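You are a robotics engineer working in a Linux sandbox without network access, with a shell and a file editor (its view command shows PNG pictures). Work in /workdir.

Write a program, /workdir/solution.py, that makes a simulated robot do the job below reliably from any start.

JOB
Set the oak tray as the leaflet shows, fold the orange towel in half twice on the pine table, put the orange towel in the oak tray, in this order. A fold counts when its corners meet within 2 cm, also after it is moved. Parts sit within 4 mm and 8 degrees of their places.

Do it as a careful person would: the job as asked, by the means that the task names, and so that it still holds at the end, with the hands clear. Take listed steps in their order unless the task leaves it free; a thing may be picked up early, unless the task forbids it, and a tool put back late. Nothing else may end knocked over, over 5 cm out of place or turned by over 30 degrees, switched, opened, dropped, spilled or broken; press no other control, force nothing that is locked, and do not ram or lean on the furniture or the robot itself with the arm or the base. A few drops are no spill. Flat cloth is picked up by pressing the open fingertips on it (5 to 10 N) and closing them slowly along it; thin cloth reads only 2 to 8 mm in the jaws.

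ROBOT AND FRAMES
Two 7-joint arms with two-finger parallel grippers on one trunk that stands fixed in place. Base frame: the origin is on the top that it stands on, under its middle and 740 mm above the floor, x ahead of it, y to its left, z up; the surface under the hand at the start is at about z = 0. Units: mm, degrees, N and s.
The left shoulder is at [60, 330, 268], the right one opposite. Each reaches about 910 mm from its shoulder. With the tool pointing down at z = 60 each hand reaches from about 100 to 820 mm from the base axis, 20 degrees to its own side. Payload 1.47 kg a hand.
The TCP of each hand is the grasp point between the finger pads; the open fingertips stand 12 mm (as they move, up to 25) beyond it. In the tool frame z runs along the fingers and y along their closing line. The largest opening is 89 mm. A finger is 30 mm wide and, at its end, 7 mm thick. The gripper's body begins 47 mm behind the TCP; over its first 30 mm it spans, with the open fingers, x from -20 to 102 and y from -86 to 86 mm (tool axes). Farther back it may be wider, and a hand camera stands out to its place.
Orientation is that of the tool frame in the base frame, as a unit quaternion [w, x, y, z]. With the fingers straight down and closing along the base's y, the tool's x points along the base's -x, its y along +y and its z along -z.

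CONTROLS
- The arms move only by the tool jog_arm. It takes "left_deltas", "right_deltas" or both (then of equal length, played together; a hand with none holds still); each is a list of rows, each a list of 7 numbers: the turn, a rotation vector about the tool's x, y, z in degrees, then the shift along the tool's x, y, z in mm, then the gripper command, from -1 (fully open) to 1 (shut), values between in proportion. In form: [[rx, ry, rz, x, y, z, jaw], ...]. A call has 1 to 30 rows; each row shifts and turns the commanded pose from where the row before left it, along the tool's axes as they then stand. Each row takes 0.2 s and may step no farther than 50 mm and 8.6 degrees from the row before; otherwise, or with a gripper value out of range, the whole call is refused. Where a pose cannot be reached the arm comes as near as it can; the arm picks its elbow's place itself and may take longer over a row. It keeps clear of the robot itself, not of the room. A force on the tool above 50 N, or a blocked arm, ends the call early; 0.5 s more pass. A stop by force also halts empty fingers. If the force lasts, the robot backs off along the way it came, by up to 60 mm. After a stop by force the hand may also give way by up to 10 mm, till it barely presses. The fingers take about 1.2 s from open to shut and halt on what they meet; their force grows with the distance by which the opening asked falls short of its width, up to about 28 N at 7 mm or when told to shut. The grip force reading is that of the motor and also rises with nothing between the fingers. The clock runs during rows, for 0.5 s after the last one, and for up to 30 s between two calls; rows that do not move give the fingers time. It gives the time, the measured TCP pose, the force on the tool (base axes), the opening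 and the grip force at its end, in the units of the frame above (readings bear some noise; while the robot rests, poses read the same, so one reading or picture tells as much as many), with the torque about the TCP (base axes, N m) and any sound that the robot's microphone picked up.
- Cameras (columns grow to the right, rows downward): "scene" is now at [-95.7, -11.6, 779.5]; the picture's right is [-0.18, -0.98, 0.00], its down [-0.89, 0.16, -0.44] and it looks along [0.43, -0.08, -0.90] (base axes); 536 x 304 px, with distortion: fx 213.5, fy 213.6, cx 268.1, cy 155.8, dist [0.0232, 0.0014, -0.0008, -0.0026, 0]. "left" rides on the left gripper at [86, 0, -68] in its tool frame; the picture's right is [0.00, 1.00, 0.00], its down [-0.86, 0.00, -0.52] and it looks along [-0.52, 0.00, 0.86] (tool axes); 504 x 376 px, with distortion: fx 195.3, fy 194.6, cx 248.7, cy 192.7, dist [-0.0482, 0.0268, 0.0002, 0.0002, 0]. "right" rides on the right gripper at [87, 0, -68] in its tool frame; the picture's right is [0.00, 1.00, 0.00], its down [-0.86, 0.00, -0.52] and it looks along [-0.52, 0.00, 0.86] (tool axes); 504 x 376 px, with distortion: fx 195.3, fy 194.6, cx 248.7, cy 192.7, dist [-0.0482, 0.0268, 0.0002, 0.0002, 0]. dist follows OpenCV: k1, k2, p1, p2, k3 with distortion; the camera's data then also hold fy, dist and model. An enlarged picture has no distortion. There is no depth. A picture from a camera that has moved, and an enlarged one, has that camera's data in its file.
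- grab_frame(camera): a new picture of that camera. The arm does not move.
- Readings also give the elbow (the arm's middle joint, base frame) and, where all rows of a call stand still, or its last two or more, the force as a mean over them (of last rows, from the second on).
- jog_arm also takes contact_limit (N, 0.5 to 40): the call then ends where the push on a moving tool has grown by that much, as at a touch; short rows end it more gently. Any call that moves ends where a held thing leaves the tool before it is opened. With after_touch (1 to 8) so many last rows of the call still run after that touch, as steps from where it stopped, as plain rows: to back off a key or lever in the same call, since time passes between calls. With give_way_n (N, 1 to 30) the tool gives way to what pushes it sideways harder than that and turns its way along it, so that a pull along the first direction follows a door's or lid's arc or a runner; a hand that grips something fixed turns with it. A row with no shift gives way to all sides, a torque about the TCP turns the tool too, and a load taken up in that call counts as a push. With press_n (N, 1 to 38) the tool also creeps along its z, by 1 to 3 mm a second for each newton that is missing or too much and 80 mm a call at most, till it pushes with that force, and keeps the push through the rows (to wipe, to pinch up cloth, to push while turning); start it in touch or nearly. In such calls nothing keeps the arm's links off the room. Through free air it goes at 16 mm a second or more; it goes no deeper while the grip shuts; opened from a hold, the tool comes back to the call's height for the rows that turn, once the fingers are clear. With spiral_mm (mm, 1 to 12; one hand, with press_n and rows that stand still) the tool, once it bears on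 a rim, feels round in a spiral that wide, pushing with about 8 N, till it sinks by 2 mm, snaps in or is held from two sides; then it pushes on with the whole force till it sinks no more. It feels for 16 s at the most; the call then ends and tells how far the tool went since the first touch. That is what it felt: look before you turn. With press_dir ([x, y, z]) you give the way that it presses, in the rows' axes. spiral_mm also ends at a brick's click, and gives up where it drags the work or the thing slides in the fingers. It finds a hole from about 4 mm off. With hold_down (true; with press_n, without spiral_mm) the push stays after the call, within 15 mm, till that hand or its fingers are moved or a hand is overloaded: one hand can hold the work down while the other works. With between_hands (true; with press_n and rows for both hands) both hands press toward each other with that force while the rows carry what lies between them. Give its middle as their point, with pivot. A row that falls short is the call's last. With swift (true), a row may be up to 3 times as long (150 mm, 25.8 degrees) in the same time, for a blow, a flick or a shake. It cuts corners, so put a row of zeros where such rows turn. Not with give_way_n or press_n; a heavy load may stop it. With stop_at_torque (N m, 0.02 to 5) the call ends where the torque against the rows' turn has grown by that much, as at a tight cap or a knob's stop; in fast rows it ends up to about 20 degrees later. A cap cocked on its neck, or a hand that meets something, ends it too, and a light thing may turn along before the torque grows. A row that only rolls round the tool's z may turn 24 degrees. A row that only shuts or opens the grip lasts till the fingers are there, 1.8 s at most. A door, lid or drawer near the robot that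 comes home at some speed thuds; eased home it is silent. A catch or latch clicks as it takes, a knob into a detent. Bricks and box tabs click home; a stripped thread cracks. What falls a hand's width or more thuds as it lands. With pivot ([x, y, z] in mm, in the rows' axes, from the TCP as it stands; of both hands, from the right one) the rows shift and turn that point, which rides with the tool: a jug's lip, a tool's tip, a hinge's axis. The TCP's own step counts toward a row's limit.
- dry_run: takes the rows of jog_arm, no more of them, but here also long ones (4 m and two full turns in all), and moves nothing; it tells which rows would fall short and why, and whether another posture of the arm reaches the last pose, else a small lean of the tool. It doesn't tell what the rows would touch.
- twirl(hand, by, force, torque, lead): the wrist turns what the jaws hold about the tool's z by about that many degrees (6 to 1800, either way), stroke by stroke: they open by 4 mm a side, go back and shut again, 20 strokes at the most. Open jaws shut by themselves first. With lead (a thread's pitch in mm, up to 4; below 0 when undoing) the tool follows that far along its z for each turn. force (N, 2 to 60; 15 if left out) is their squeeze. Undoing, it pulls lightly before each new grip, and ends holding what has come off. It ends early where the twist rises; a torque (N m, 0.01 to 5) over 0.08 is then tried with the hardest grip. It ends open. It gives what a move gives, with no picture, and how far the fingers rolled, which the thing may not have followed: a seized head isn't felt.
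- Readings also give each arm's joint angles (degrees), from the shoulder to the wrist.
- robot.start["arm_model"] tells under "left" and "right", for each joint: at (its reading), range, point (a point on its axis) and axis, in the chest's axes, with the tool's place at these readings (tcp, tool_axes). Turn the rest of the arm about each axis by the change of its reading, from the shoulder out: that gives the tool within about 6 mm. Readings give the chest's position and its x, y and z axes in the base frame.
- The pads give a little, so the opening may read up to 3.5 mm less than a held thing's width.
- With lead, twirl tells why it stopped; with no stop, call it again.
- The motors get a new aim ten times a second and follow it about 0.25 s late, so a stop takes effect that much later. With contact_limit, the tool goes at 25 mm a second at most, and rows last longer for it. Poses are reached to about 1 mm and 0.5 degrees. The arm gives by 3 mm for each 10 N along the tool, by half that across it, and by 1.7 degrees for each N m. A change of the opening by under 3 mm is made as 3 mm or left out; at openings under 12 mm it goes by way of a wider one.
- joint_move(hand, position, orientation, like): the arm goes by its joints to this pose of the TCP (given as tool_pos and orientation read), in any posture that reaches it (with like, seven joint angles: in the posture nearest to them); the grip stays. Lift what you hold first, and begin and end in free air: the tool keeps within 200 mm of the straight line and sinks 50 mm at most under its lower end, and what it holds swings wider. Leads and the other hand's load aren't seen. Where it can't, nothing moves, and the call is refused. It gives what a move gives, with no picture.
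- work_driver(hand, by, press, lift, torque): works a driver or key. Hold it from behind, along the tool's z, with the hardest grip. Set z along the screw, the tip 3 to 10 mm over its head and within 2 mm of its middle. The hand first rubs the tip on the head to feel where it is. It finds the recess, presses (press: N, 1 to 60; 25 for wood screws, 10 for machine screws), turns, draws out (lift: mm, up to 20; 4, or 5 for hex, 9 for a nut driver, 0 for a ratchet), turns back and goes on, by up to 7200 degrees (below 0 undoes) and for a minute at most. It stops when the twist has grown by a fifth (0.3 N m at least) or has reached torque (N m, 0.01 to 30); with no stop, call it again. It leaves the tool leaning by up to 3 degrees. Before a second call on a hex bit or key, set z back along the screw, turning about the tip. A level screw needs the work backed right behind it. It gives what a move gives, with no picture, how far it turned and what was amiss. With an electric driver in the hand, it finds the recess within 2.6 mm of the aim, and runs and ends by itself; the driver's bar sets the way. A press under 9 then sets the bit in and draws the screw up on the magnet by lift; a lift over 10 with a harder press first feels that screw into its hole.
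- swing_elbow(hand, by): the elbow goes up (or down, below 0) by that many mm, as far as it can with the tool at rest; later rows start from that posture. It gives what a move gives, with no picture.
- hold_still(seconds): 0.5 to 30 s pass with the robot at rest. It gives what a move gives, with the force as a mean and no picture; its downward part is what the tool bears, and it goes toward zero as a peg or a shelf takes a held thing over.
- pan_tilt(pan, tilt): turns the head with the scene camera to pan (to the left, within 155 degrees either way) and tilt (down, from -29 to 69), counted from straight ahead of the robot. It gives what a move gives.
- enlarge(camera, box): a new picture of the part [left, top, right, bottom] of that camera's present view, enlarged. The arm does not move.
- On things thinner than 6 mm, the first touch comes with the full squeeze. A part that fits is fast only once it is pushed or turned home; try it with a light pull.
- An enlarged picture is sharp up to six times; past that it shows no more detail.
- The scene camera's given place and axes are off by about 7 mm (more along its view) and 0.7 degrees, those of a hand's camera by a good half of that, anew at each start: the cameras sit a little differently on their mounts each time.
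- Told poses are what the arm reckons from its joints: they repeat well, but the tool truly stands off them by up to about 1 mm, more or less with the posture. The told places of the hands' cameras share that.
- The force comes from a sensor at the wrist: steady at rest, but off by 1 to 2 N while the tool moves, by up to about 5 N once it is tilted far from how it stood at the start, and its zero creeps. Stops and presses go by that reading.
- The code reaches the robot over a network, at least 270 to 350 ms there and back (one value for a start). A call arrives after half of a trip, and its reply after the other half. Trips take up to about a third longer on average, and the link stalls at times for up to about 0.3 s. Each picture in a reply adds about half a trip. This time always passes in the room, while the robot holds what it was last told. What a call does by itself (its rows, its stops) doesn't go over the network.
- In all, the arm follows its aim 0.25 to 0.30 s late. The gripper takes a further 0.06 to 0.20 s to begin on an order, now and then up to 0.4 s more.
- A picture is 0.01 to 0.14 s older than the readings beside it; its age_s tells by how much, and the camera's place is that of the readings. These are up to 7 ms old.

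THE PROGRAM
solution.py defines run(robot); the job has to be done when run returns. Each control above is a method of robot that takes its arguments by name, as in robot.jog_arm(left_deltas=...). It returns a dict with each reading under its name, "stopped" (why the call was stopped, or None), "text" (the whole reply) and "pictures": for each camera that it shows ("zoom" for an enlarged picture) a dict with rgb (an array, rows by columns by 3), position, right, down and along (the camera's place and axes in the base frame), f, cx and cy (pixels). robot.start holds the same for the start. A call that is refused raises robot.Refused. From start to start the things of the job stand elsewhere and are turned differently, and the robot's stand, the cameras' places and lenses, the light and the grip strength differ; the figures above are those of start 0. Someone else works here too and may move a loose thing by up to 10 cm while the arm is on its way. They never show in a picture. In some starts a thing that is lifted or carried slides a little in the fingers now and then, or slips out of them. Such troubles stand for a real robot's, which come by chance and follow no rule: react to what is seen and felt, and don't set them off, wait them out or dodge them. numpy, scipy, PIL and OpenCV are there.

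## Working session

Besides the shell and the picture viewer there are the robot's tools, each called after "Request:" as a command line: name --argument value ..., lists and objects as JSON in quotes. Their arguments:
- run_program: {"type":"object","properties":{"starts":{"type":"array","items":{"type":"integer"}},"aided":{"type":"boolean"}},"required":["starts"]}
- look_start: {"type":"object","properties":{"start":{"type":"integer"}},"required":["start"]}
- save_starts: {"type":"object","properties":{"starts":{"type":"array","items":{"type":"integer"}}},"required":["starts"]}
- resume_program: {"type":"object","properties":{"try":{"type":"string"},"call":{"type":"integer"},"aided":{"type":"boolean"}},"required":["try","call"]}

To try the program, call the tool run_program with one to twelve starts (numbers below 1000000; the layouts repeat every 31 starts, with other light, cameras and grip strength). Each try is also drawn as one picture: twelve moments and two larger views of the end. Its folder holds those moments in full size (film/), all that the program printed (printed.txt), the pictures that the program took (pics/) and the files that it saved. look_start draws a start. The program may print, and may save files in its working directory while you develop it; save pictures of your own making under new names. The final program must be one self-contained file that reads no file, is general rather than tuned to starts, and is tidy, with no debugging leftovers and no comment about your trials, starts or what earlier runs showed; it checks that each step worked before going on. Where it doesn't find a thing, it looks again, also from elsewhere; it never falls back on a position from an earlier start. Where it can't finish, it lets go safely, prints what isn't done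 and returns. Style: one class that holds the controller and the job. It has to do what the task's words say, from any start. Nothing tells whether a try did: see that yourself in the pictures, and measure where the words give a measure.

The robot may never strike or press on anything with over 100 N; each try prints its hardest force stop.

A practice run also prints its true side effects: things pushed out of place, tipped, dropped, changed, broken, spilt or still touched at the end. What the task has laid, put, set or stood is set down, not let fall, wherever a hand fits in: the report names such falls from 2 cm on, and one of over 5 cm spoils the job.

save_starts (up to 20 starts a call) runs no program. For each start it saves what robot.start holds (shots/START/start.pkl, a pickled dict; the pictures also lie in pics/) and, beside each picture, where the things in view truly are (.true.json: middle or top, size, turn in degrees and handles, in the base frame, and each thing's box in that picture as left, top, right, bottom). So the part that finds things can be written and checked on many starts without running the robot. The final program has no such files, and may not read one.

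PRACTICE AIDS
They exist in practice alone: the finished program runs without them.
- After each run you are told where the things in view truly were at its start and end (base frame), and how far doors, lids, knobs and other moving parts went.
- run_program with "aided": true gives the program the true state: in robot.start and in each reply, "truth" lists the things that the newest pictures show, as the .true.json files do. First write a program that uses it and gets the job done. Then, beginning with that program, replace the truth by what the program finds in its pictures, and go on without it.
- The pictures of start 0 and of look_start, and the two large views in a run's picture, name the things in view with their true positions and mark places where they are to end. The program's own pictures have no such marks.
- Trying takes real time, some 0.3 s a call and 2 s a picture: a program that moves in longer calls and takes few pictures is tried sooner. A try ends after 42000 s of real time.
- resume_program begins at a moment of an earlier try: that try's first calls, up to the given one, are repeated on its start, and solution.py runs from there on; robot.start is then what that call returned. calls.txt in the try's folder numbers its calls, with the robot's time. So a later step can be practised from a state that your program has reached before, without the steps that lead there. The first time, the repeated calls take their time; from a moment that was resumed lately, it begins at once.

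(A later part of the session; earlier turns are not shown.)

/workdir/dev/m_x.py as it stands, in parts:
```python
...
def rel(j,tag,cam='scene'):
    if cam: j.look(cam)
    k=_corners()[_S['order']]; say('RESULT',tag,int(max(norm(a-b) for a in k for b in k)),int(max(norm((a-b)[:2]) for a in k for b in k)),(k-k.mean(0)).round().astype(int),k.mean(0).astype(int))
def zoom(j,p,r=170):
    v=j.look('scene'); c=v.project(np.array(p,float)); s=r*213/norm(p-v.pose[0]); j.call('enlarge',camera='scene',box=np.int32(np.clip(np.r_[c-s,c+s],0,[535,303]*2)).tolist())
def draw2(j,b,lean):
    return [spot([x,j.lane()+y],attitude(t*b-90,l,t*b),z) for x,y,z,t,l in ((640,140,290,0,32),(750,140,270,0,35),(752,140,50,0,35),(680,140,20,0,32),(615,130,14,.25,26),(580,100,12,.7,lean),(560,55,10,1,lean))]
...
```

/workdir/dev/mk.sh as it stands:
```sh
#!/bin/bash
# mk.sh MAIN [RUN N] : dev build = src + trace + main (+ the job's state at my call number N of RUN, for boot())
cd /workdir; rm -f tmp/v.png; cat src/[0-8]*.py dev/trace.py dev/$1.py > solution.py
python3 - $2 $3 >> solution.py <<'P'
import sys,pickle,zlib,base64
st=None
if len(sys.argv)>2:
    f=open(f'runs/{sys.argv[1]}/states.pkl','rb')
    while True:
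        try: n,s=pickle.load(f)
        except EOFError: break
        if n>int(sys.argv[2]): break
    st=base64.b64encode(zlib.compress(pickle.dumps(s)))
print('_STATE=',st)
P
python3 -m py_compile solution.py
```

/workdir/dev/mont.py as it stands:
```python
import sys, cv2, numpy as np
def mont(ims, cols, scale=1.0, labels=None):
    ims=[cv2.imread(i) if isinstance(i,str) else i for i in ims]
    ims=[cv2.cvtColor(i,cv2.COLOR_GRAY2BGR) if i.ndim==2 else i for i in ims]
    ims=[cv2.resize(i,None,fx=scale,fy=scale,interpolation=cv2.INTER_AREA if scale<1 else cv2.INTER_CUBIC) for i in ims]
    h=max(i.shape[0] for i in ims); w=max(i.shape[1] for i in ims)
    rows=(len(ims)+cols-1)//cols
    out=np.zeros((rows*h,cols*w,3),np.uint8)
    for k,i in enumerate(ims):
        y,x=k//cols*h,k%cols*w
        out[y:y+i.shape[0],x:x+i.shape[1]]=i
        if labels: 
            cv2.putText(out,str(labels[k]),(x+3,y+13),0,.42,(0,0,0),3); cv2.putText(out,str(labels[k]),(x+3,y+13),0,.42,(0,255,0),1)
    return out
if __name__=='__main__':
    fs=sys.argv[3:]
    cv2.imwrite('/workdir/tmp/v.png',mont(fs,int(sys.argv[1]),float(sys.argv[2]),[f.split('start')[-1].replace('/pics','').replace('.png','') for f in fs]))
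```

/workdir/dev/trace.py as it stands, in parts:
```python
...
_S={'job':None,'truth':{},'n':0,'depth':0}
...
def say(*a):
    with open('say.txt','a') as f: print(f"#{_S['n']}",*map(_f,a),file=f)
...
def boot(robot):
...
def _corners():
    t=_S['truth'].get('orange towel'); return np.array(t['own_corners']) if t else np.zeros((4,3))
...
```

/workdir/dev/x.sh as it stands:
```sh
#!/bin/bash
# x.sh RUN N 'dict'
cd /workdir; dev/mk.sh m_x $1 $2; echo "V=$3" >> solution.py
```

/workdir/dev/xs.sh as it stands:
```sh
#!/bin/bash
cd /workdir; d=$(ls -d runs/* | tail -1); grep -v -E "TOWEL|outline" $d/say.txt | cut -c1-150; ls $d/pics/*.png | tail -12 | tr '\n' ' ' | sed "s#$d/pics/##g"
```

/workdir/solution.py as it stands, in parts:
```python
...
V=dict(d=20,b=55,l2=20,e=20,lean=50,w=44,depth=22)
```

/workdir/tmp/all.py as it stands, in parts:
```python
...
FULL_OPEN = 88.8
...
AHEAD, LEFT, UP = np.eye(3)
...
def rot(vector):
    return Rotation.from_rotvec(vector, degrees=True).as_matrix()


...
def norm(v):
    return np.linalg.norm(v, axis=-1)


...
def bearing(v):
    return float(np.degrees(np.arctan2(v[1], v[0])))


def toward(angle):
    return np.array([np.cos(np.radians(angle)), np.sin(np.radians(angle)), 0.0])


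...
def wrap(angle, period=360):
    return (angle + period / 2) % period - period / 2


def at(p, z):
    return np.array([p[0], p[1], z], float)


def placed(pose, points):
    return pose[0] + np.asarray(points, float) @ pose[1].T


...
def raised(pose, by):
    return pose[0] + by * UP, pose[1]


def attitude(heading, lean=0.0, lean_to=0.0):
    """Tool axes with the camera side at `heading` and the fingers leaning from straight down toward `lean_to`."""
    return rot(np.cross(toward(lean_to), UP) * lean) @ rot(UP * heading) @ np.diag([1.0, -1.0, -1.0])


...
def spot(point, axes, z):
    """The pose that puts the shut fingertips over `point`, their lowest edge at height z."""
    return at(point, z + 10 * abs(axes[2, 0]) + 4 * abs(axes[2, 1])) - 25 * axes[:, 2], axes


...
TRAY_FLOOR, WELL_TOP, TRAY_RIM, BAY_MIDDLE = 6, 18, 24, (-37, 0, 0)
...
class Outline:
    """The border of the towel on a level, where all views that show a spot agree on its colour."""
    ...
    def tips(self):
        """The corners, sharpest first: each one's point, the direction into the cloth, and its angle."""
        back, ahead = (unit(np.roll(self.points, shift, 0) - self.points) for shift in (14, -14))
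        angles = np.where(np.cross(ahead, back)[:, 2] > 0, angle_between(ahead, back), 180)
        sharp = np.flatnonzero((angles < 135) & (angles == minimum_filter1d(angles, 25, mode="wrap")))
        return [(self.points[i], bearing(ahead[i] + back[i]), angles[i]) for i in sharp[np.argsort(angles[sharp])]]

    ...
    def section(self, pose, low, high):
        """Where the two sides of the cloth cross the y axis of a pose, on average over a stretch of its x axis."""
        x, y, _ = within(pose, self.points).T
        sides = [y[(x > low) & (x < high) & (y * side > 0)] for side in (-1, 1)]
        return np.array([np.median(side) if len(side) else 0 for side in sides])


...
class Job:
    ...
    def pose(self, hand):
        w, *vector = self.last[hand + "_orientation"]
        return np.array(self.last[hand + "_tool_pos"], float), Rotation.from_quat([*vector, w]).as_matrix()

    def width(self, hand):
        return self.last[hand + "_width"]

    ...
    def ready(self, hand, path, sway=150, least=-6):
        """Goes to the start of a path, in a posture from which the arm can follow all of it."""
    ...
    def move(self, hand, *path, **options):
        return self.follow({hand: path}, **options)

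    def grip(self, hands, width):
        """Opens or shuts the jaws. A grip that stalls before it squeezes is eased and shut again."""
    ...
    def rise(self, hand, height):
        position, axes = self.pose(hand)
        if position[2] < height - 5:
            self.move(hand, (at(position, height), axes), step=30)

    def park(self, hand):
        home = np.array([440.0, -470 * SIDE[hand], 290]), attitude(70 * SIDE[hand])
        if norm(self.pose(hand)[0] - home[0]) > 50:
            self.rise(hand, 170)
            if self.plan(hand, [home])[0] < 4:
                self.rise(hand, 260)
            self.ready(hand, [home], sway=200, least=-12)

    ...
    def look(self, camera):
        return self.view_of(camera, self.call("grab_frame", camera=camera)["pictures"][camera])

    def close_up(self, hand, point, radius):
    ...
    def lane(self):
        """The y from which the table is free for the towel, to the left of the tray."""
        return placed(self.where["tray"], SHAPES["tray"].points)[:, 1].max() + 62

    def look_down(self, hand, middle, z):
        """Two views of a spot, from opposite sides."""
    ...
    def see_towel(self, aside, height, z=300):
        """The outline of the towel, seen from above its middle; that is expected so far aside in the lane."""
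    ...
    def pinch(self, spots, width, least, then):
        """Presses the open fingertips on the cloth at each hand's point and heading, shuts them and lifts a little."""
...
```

```bash
cd /workdir; tail -48 runs/050_start2/calls.txt | cut -c1-90; for r in 044 045 046 047 048 049; do echo == $r; tail -1 runs/${r}_start2/solution.py | cut -c1-100; grep -E "RESULT|grip" runs/${r}_start2/say.txt | cut -c1-120; done
```

```text
425 967.6 s jog_arm
426 969.9 s jog_arm
427 970.1 s grab_frame
428 975.3 s jog_arm
429 975.6 s grab_frame
430 976.0 s grab_frame
431 976.5 s grab_frame
432 977.0 s grab_frame
433 978.2 s jog_arm
434 978.5 s grab_frame
435 983.7 s jog_arm
436 984.0 s grab_frame
437 989.0 s joint_move
438 990.6 s jog_arm
439 992.2 s jog_arm
440 997.0 s jog_arm
441 998.0 s jog_arm
442 999.4 s jog_arm
443 1007.1 s jog_arm
444 1012.4 s jog_arm
445 1012.6 s grab_frame
446 1014.4 s jog_arm
447 1016.6 s jog_arm
448 1019.5 s jog_arm
449 1019.8 s grab_frame
450 1025.0 s jog_arm
451 1025.3 s grab_frame
452 1030.8 s jog_arm
453 1034.3 s joint_move
454 1035.3 s jog_arm
455 1036.7 s jog_arm
456 1038.2 s jog_arm
457 1038.5 s grab_frame
458 1041.0 s jog_arm
459 1041.3 s grab_frame
460 1050.5 s jog_arm
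461 1051.5 s jog_arm
462 1051.8 s grab_frame
463 1058.2 s jog_arm
464 1058.4 s grab_frame
465 1063.4 s jog_arm
466 1063.7 s grab_frame
467 1066.5 s jog_arm
468 1069.8 s jog_arm
469 1072.2 s jog_arm
470 1072.5 s grab_frame
471 1078.3 s jog_arm
472 1078.6 s grab_frame
== 044
V=dict(d=35,leans=(22,45,62),e=20,z=22,lean=25,w=46,**{'in':22})
#12 grip [l,9.9,27.4]
#17 RESULT hang 42 40 [[-2,1,-8],[-21,0,-1],[18,-10,13],[5,8,-5]] [757,33,61]
#19 RESULT draw22 20 14 [[1,0,-4],[-7,-5,-8],[5,-1,8],[2,6,2]] [656,33,10]
#23 RESULT hang 40 39 [[-4,3,-10],[-19,-4,2],[20,-6,12],[2,7,-4]] [775,28,54]
#25 RESULT draw45 20 18 [[5,3,-4],[-10,-6,-7],[1,-4,9],[3,7,3]] [656,31,10]
#29 RESULT hang 40 37 [[-2,1,-9],[-20,1,0],[16,-10,14],[6,8,-4]] [760,29,55]
== 045
V=dict(d=20,leans=(22,),e=25,z=22,lean=25,w=46,**{'in':22})
#12 grip [l,9.9,26.1]
#17 RESULT hang 30 25 [[0,0,-7],[-15,-2,-2],[9,-10,15],[7,11,-5]] [768,37,63]
#19 RESULT draw22 17 9 [[2,2,-4],[-6,-2,-7],[2,-4,9],[2,4,3]] [653,33,10]
#25 RESULT fold2 17 9 [[3,1,-4],[-5,-2,-7],[2,-3,9],[1,5,3]] [649,33,10]
#36 grip [r,4.8,28.1]
#39 RESULT clasped 17 9 [[3,2,-4],[-6,-2,-7],[1,-4,9],[1,4,3]] [646,33,10]
#43 RESULT hang 40 34 [[0,2,-10],[-18,4,-2],[12,-14,18],[7,8,-6]] [782,-315,66]
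#45 RESULT drawn 22 21 [[8,2,-5],[-10,-4,-7],[-6,-6,10],[8,8,1]] [685,-306,15]
#51 RESULT end 22 21 [[8,2,-5],[-10,-4,-7],[-5,-6,10],[7,8,1]] [683,-306,15]
== 046
V=dict(d=16,leans=(22,),e=38,z=15,lean=12,w=58,**{'in':34})
#12 grip [l,9.9,26.7]
#17 RESULT hang 50 49 [[-4,-1,-8],[-21,-9,2],[26,5,12],[-1,5,-6]] [787,43,64]
#19 RESULT draw22 18 10 [[2,1,-4],[-6,-2,-8],[4,-3,8],[2,5,2]] [652,38,10]
#25 RESULT fold2 18 9 [[1,1,-4],[-6,-2,-7],[3,-3,9],[1,5,3]] [649,38,10]
#34 grip [r,8.3,21.9]
#37 RESULT clasped 18 10 [[1,1,-4],[-6,-3,-7],[3,-3,9],[2,4,3]] [648,37,10]
#40 RESULT hang 60 51 [[-2,0,-12],[-28,-13,-5],[22,0,26],[8,13,-9]] [776,-297,81]
#42 RESULT drawn 37 37 [[9,1,-2],[-5,-13,-8],[-18,-4,8],[13,17,3]] [663,-307,17]
#48 RESULT end 37 36 [[8,1,-2],[-6,-13,-8],[-16,-4,8],[14,17,3]] [663,-307,17]
== 047
V=dict(d=20,leans=(22,),T=[(-48,22,22,25,46),(-15,22,22,25,46),(25,22,22,25,46)])
#12 grip [l,9.9,27.6]
#16 RESULT draw22 19 9 [[2,-2,-3],[-6,-2,-8],[3,-1,9],[1,5,3]] [683,-4,11]
#22 RESULT fold2 19 11 [[2,-2,-3],[-6,-2,-8],[3,0,9],[2,6,3]] [679,-4,11]
== 048
V=dict(d=20,leans=(22,),T=[(-48,22,22,25,46),(-15,22,22,25,46),(25,22,22,25,46)])
#12 grip [l,9.9,26.7]
#16 RESULT draw22 19 9 [[1,-2,-3],[-6,-2,-8],[3,0,9],[1,5,3]] [679,-7,11]
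#22 RESULT fold2 19 10 [[2,-2,-3],[-6,-2,-8],[3,0,9],[2,5,3]] [676,-7,11]
#27 grip [l,7.7,24.5]
#30 RESULT hang 63 58 [[-14,2,-6],[-22,-12,-6],[22,-24,18],[14,34,-5]] [748,67,9]
#37 RESULT end 72 72 [[13,10,1],[9,-10,-4],[-25,-34,-4],[2,33,6]] [736,50,6]
#44 grip [l,3.5,28.2]
#47 RESULT hang 128 122 [[-47,2,-8],[-1,-43,-2],[26,-35,37],[22,77,-26]] [762,57,11]
#54 RESULT end 173 173 [[-88,-25,0],[11,8,0],[12,-43,0],[64,59,0]] [681,78,3]
#60 grip [l,3.2,27.9]
#63 RESULT hang 213 203 [[-127,25,-21],[54,-47,-3],[51,-74,44],[22,95,-21]] [724,25,23]
#70 RESULT end 274 274 [[-138,32,0],[6,-70,0],[124,-53,0],[8,92,0]] [554,29,3]
== 049
V=dict(d=20,b=35,l2=20,e=20,lean=50,w=44,depth=22)
#12 grip [l,9.9,27.4]
#16 RESULT drawn 127 127 [[-22,26,-4],[-44,-73,7],[32,21,1],[34,27,-4]] [638,61,7]
#22 RESULT fold2 134 133 [[-21,26,-4],[-48,-77,5],[34,22,2],[35,28,-3]] [639,62,6]
```

```bash
cd /workdir; python3 dev/mont.py 3 1 runs/050_start2/pics/{502_left,504_left,510_right,512_right,515_right,523_right}.png
```

```text
(no output)
```

View /workdir/tmp/v.png

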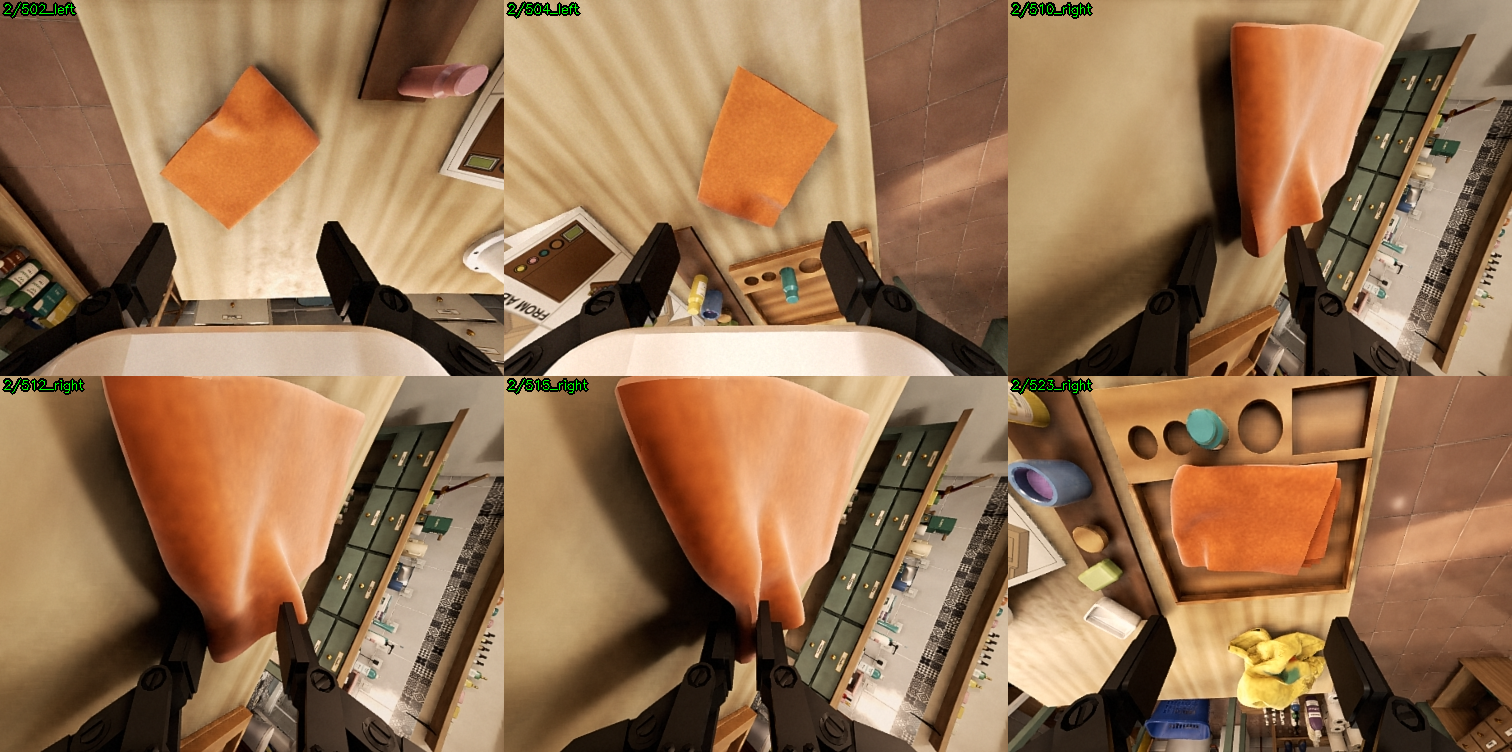

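```bash
cd /workdir; dev/x.sh 043_start2 429 "dict(d=20,b=55,l2=20,e=22,lean=50,w=68,depth=6)"
```

```text
(no output)
```

Request:
resume_program --try "043_start2" --call 429 --aided true

```text
start 2: the program ran to its end; ended at 1074 s after 42 calls; force stops 0; side effects: none; picture: runs/051_start2/film.png
truly, at the start (base frame, mm): oak tray middle [577.0, -214.0, 12.0], turned 90.0 degrees; teal miniature middle [405.0, -7.0, 36.0], turned -28.0 degrees; pink miniature middle [334.0, 48.0, 44.0], turned -136.0 degrees; yellow miniature middle [345.0, -65.0, 44.0], turned 90.0 degrees; stoneware crock middle [345.0, -130.0, 31.0], turned 90.0 degrees; wide cork middle [345.0, -200.0, 19.0], turned 90.0 degrees; china dish middle [312.0, -352.0, 20.0], turned -139.0 degrees; olive soap tablet middle [329.0, -261.0, 19.0], turned 117.0 degrees; orange towel middle [642.0, 143.0, 20.0], its own corners [[635.0, 215.0, 3.0], [526.0, 124.0, 15.0], [714.0, 82.0, 3.0], [720.0, 192.0, 3.0]], 31% lying open; pine table top [340.0, -110.0, 0.0], turned -90.0 degrees; oak tray top [577.0, -252.0, 6.0], turned 90.0 degrees; oak tray leaflet middle [172.0, -58.0, 133.0], turned 91.0 degrees; toiletries board middle [345.0, -150.0, 4.0], turned 90.0 degrees
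truly, at the end (base frame, mm): oak tray middle [577.0, -214.0, 12.0], turned 90.0 degrees; teal miniature middle [549.0, -123.0, 42.0], turned -29.0 degrees; pink miniature middle [364.0, 26.0, 44.0], turned -140.0 degrees; yellow miniature middle [367.0, -87.0, 44.0], turned 86.0 degrees; stoneware crock middle [363.0, -153.0, 31.0], turned 86.0 degrees; wide cork middle [359.0, -222.0, 19.0], turned 86.0 degrees; china dish middle [315.0, -372.0, 20.0], turned -143.0 degrees; olive soap tablet middle [339.0, -282.0, 19.0], turned 113.0 degrees; orange towel middle [580.0, -233.0, 20.0], its own corners [[674.0, -290.0, 18.0], [670.0, -302.0, 13.0], [649.0, -315.0, 9.0], [636.0, -318.0, 16.0]], 26% lying open; pine table top [340.0, -110.0, 0.0], turned -90.0 degrees; oak tray top [577.0, -252.0, 6.0], turned 90.0 degrees; toiletries board middle [362.0, -173.0, 4.0], turned 86.0 degrees; yellow t-shirt middle [606.0, -542.0, 31.0], its own corners (two of the hem, then the upper outer ends) [[574.0, -553.0, 9.0], [600.0, -560.0, 1.0], [664.0, -628.0, 1.0], [579.0, -442.0, 2.0]], the middle of its top edge [649.0, -525.0, 2.0], 22% lying open
```

```bash
cd /workdir; dev/xs.sh
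```

```text
#11 touch l [581.8, 178.8, 32.4] [-.20,1.8,6.5]
#12 grip [l,9.9,26.7]
#16 RESULT drawn 17 9 [[1,2,-4],[-1,-6,-8],[3,0,8],[-3,4,2]] [689,126,10]
#22 RESULT fold2 17 9 [[1,2,-4],[-1,-6,-8],[3,0,8],[-3,4,2]] [689,127,10]
#22 top 40
#22 nose [536,20.0,.00] 43 [-9.1,30,26.1]
#29 force [.60,.00,-1.4]
#31 grip [r,8.3,27.5]
#34 RESULT hang 55 46 [[-2,-2,-14],[-28,-4,-2],[18,-6,28],[10,13,-12]] [769,-294,81]
#34 7.7
#36 RESULT drawn 48 48 [[13,4,-1],[-7,-9,-5],[-23,-12,2],[17,16,4]] [659,-306,14]
#42 RESULT end 47 47 [[13,4,-1],[-8,-9,-5],[-21,-12,2],[17,16,4]] [657,-306,14]
487_left.png 489_left.png 498_scene.png 502_left.png 504_left.png 509_right.png 511_right.png 514_right.png 516_scene.png 518_scene.png 522_right.png 524_right.png 
```

```bash
cd /workdir; python3 dev/mont.py 3 1 runs/051_start2/pics/{509_right,511_right,514_right}.png; ls runs/051_start2/film
```

```text
00_975s.png
01_975s.png
02_977s.png
03_977s.png
04_1013s.png
05_1013s.png
06_1055s.png
07_1055s.png
08_1060s.png
09_1060s.png
10_1074s.png
11_1074s.png
```

View /workdir/tmp/v.png

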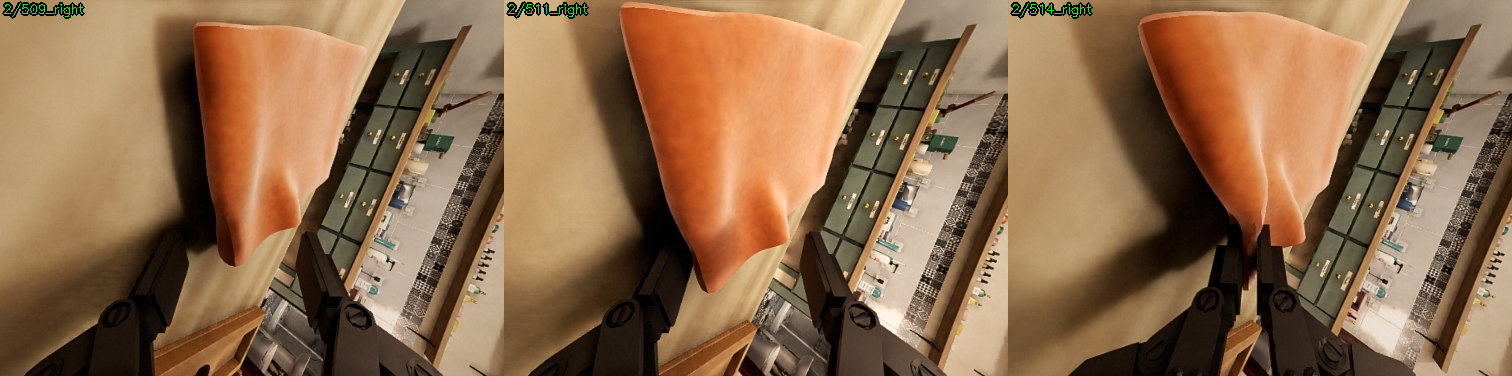

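```bash
cd /workdir; cp dev/m_x.py dev/m_x_scoop.py; python3 - <<'P'
s=open('dev/m_x.py').read()
i=s.index('def draw2')
s=s[:i]+'''def draw2(j):
    return [spot([x,j.lane()+y],attitude(-90,l,0),z) for x,y,z,l in ((640,60,290,32),(750,60,270,35),(752,60,50,35),(680,60,20,32),(470,50,10,17))]
@guarded
def run(robot):
    j=boot(robot); y=j.lane(); o=j.see_towel(195,8); k=_corners(); _S['order']=sorted(range(4),key=lambda i:(k[i,1]>k[:,1].mean(),k[i,2]*(1 if k[i,1]<k[:,1].mean() else -1)))
    frame,(length,breadth)=o.frame(90); across=frame[0],frame[1]@rot(UP*-90)
    mid=o.section(across,-.8*breadth,.8*breadth).mean(); far=-o.section(frame,-30,30)[0]
    point=placed(across,[far-V['d'],mid,10]); path=draw2(j)
    j.pinch({'left':(point,bearing(across[1][:,0]))},65,6,{'left':path})
    j.move('left',raised(j.pose('left'),170),*path,step=25)
    j.grip(['left'],40); p,a=j.pose('left'); j.move('left',(p-50*a[:,2]-8*AHEAD,a),(at(p,170),a),step=25)
    o=j.see_towel(70,12,200); rel(j,'fold2',0)
    tip,inward,_=min(o.tips(),key=lambda t:norm(t[0]-[670,y+30,0])); point=at(tip+V['c']*toward(inward),4); say('d',(point-_corners()[_S['order']])@toward(inward),inward)
    frame,_=o.frame(0); skew=wrap(inward-bearing(frame[1][:,0])-180)
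    end=placed(j.where['tray'],BAY_MIDDLE)+[-95,62,0]; back=toward(-35); H=180+skew
    path=[spot(point+sh,attitude(h,l,20),sh[2]) for sh,h,l in (([-50,35,130],inward-180,0),([-90,30,310],inward-180,10),([-60,-60,340],70,20))]
    path+=[spot(end+b*back,attitude(H,l,-10),z) for b,z,l in ((200,350,25),(330,300,30),(330,240,30),(260,110,25),(150,50,15),(40,32,5),(0,9,0))]
    j.park('left'); j.pinch({'right':(point,inward-180)},V['w'],1,{'right':path}); j.look('right'); rel(j,'lifted')
    j.move('right',*path[:3],step=25); rel(j,'hang'); zoom(j,j.pose('right')[0]-130*UP)
    j.move('right',*path[3:7],step=25); zoom(j,j.pose('right')[0]-60*UP)
    j.move('right',*path[7:],step=25); rel(j,'drawn'); j.look('right')
    j.grip(['right'],34); p,a=j.pose('right'); j.move('right',(p+20*UP-5*back,a),(at(p,200),a),step=25)
    W=j.look_down('right',placed(j.where['tray'],BAY_MIDDLE),200); Outline(W,22,norm(Outline.SPOTS-j.where['tray'][0])<260,.72); rel(j,'end',0)
'''
open('dev/m_x.py','w').write(s)
P
dev/x.sh 043_start2 429 "dict(d=20,c=4,w=46)"
```

```text
(no output)
```

Request:
resume_program --try "043_start2" --call 429 --aided true

```text
start 2: the program ran to its end; ended at 1079 s after 47 calls; force stops 0; side effects: none; picture: runs/052_start2/film.png
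truly, at the start (base frame, mm): oak tray middle [577.0, -214.0, 12.0], turned 90.0 degrees; teal miniature middle [405.0, -7.0, 36.0], turned -28.0 degrees; pink miniature middle [334.0, 48.0, 44.0], turned -136.0 degrees; yellow miniature middle [345.0, -65.0, 44.0], turned 90.0 degrees; stoneware crock middle [345.0, -130.0, 31.0], turned 90.0 degrees; wide cork middle [345.0, -200.0, 19.0], turned 90.0 degrees; china dish middle [312.0, -352.0, 20.0], turned -139.0 degrees; olive soap tablet middle [329.0, -261.0, 19.0], turned 117.0 degrees; orange towel middle [642.0, 143.0, 20.0], its own corners [[635.0, 215.0, 3.0], [526.0, 124.0, 15.0], [714.0, 82.0, 3.0], [720.0, 192.0, 3.0]], 31% lying open; pine table top [340.0, -110.0, 0.0], turned -90.0 degrees; oak tray top [577.0, -252.0, 6.0], turned 90.0 degrees; oak tray leaflet middle [172.0, -58.0, 133.0], turned 91.0 degrees; toiletries board middle [345.0, -150.0, 4.0], turned 90.0 degrees
truly, at the end (base frame, mm): oak tray middle [576.0, -213.0, 12.0], turned 90.0 degrees; teal miniature middle [548.0, -122.0, 42.0], turned -29.0 degrees; pink miniature middle [364.0, 26.0, 44.0], turned -140.0 degrees; yellow miniature middle [367.0, -87.0, 44.0], turned 86.0 degrees; stoneware crock middle [363.0, -153.0, 31.0], turned 86.0 degrees; wide cork middle [359.0, -222.0, 19.0], turned 86.0 degrees; china dish middle [315.0, -372.0, 20.0], turned -143.0 degrees; olive soap tablet middle [339.0, -282.0, 19.0], turned 113.0 degrees; orange towel middle [588.0, -252.0, 28.0], its own corners [[479.0, -183.0, 15.0], [480.0, -183.0, 9.0], [619.0, -375.0, 3.0], [475.0, -178.0, 20.0]], 26% lying open; pine table top [340.0, -110.0, 0.0], turned -90.0 degrees; oak tray top [576.0, -251.0, 6.0], turned 90.0 degrees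; toiletries board middle [362.0, -173.0, 4.0], turned 86.0 degrees; yellow t-shirt middle [606.0, -542.0, 31.0], its own corners (two of the hem, then the upper outer ends) [[574.0, -553.0, 9.0], [600.0, -560.0, 1.0], [664.0, -628.0, 1.0], [579.0, -442.0, 2.0]], the middle of its top edge [649.0, -525.0, 2.0], 22% lying open
```

```bash
cd /workdir; dev/xs.sh
```

```text
#11 touch l [581.8, 178.9, 32.3] [-1.0,2.3,6.2]
#12 grip [l,9.9,25.3]
#21 RESULT fold2 17 9 [[2,0,-3],[-6,-2,-8],[2,-2,8],[1,5,3]] [631,-2,11]
#21 d [5.7,1.7,7.2,1.4] 133
#22 TIGHT right -.12 ([630,1.5,115] y-47 t180)
#27 touch r [630.1, 2.0, 27.2] [.60,.00,6.6]
#28 grip [r,9.6,23.4]
#31 RESULT lifted 13 8 [[0,-1,-3],[-3,-1,-3],[5,-2,8],[-1,3,-2]] [632,-3,25]
#33 RESULT hang 245 92 [[18,-16,51],[-40,54,-167],[10,-18,62],[14,-20,53]] [557,-37,292]
#40 RESULT drawn 235 235 [[-36,50,-3],[103,-140,-10],[-35,44,11],[-33,45,1]] [513,-234,12]
#47 RESULT end 244 244 [[-33,47,-3],[106,-145,-9],[-38,52,8],[-34,47,3]] [513,-229,11]
503_left.png 513_right.png 514_scene.png 516_scene.png 517_scene.png 518_zoom.png 520_scene.png 521_zoom.png 523_scene.png 524_right.png 528_right.png 530_right.png 
```

```bash
cd /workdir; python3 dev/mont.py 3 1 runs/052_start2/pics/{513_right,524_right,530_right,518_zoom,521_zoom}.png
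```

```text
(no output)
```

View /workdir/tmp/v.png

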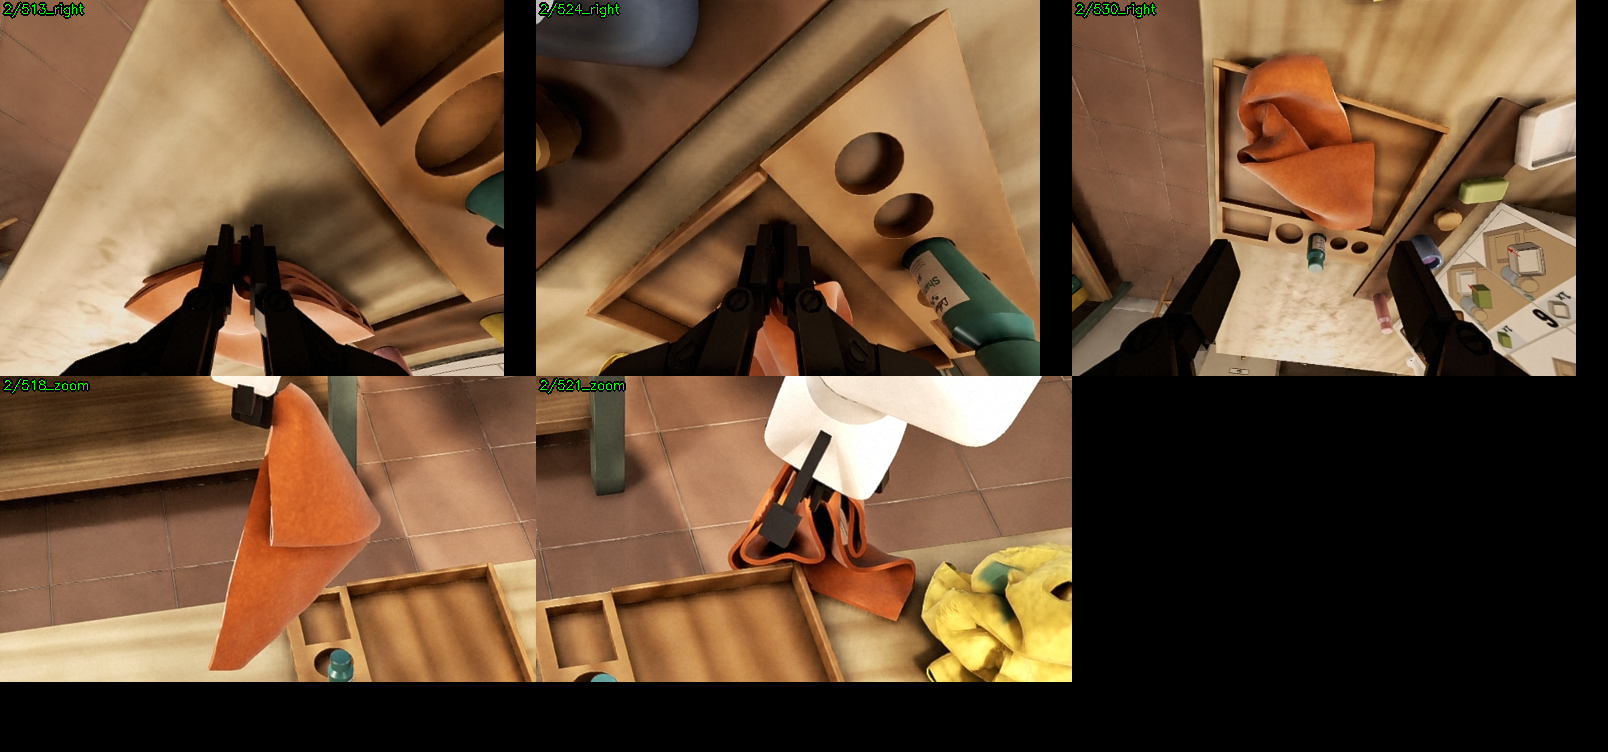

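```bash
cd /workdir; cp dev/m_x.py dev/m_x_corner.py; python3 - <<'P'
s=open('dev/m_x.py').read()
i=s.index('def draw2')
s=s[:i]+'''def draw2(j,h=-90,Y=150):
    return [spot([x,j.lane()+Y],attitude(h,l,0),z) for x,z,l in ((640,290,32),(750,270,35),(752,50,35),(680,20,32),(490,10,V.get('l2',17)))]
def side(j,p,r):
    j.park('left'); a=attitude(-90,20,90); j.opening['right']=FULL_OPEN; j.ready('right',[(at(p+[0,-60,0],150),a),(at(p+[0,-60,0],28),a)]); j.move('right',(at(p+[0,-60,0],28),a)); j.close_up('right',at(p,15),r); j.rise('right',150); j.park('right')
def off(j):
    j.grip(['left'],40); p,a=j.pose('left'); j.move('left',(p-50*a[:,2]-8*AHEAD,a),(at(p,170),a),step=25)
@guarded
def run(robot):
    j=boot(robot); y=j.lane(); o=j.see_towel(195,8); k=_corners(); _S['order']=sorted(range(4),key=lambda i:(k[i,1]>k[:,1].mean(),k[i,2]*(1 if k[i,1]<k[:,1].mean() else -1)))
    frame,(length,breadth)=o.frame(90); across=frame[0],frame[1]@rot(UP*-90)
    mid=o.section(across,-.8*breadth,.8*breadth).mean(); far=-o.section(frame,-30,30)[0]
    point=placed(across,[far-V['d'],mid,10]); path=draw2(j)
    j.pinch({'left':(point,bearing(across[1][:,0]))},V.get('w2',65),4,{'left':path})
    j.move('left',raised(j.pose('left'),170),*path,step=25); off(j)
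    for n,(u,e,h,w,z) in enumerate(V['T']):
        o=j.see_towel(190,15,200); rel(j,'packet',0); k=_corners()
        if np.ptp(k[:,:2],axis=0).max()>60: return
        frame,(length,b)=o.frame(0); back=bearing(frame[1][:,0]); turned=frame[0],frame[1]@rot(UP*-90)
        edge=o.section(frame,-length+10,-length+60)[0]; nose=o.section(turned,-edge-28,-edge-12)[0]
        point=placed(frame,[nose+u,edge+e,z])
        if n==0: side(j,placed(frame,[nose+40,edge,0]),70)
        path=draw2(j,h); j.pinch({'left':(point,back+h)},w,1,{'left':path}); j.look('left')
        j.move('left',spot(point+[60,0,0],j.pose('left')[1],150),*path[:3],step=25); rel(j,'hang'); say(j.width('left'))
        j.move('left',*path[3:],step=25); off(j)
    j.see_towel(190,15,200); rel(j,'packet',0)
'''
open('dev/m_x.py','w').write(s)
P
dev/x.sh 043_start2 429 "dict(d=20,T=[(35,22,-180,64,22)]*2)"
```

```text
(no output)
```

Request:
resume_program --try "043_start2" --call 429 --aided true

```text
start 2: the program ran to its end; ended at 1085 s after 45 calls; force stops 0; side effects: none; picture: runs/053_start2/film.png
truly, at the start (base frame, mm): oak tray middle [577.0, -214.0, 12.0], turned 90.0 degrees; teal miniature middle [405.0, -7.0, 36.0], turned -28.0 degrees; pink miniature middle [334.0, 48.0, 44.0], turned -136.0 degrees; yellow miniature middle [345.0, -65.0, 44.0], turned 90.0 degrees; stoneware crock middle [345.0, -130.0, 31.0], turned 90.0 degrees; wide cork middle [345.0, -200.0, 19.0], turned 90.0 degrees; china dish middle [312.0, -352.0, 20.0], turned -139.0 degrees; olive soap tablet middle [329.0, -261.0, 19.0], turned 117.0 degrees; orange towel middle [642.0, 143.0, 20.0], its own corners [[635.0, 215.0, 3.0], [526.0, 124.0, 15.0], [714.0, 82.0, 3.0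], [720.0, 192.0, 3.0]], 31% lying open; pine table top [340.0, -110.0, 0.0], turned -90.0 degrees; oak tray top [577.0, -252.0, 6.0], turned 90.0 degrees; oak tray leaflet middle [172.0, -58.0, 133.0], turned 91.0 degrees; toiletries board middle [345.0, -150.0, 4.0], turned 90.0 degrees
truly, at the end (base frame, mm): oak tray middle [577.0, -214.0, 12.0], turned 90.0 degrees; teal miniature middle [549.0, -123.0, 42.0], turned -29.0 degrees; pink miniature middle [364.0, 26.0, 44.0], turned -140.0 degrees; yellow miniature middle [367.0, -87.0, 44.0], turned 86.0 degrees; stoneware crock middle [363.0, -153.0, 31.0], turned 86.0 degrees; wide cork middle [359.0, -222.0, 19.0], turned 86.0 degrees; china dish middle [315.0, -372.0, 20.0], turned -143.0 degrees; olive soap tablet middle [339.0, -282.0, 19.0], turned 113.0 degrees; orange towel middle [555.0, 127.0, 18.0], its own corners [[599.0, 46.0, 3.0], [624.0, 48.0, 3.0], [525.0, 126.0, 3.0], [571.0, 35.0, 3.0]], 24% lying open; pine table top [340.0, -110.0, 0.0], turned -90.0 degrees; oak tray top [577.0, -252.0, 6.0], turned 90.0 degrees; yellow t-shirt middle [606.0, -542.0, 31.0], its own corners (two of the hem, then the upper outer ends) [[574.0, -553.0, 9.0], [600.0, -560.0, 1.0], [664.0, -628.0, 1.0], [579.0, -442.0, 2.0]], the middle of its top edge [649.0, -525.0, 2.0], 22% lying open; toiletries board middle [362.0, -173.0, 4.0], turned 86.0 degrees
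```

```bash
cd /workdir; dev/xs.sh; python3 dev/mont.py 2 1.3 $(ls runs/053_start2/pics/*zoom.png | tail -1) runs/053_start2/c0*.jpg
```

```text
#11 touch l [583.1, 178.3, 31.6] [.10,1.6,6.3]
#12 grip [l,9.9,27.1]
#21 RESULT packet 17 9 [[2,0,-4],[-6,-2,-8],[2,-2,8],[1,4,2]] [649,96,10]
#33 touch l [497.1, 133.8, 37.4] [-1.3,2.1,7.9]
#34 grip [l,12.5,25.3]
#38 RESULT hang 106 98 [[13,-24,-30],[-39,60,9],[10,-20,28],[17,-16,-6]] [731,71,-5]
#38 9.9
#45 RESULT packet 126 126 [[44,-16,0],[-55,62,0],[-9,-29,0],[19,-18,0]] [579,63,3]
483_left.png 484_right.png 485_scene.png 487_left.png 489_left.png 501_left.png 503_left.png 509_zoom.png 519_left.png 521_scene.png 526_left.png 528_left.png 
```

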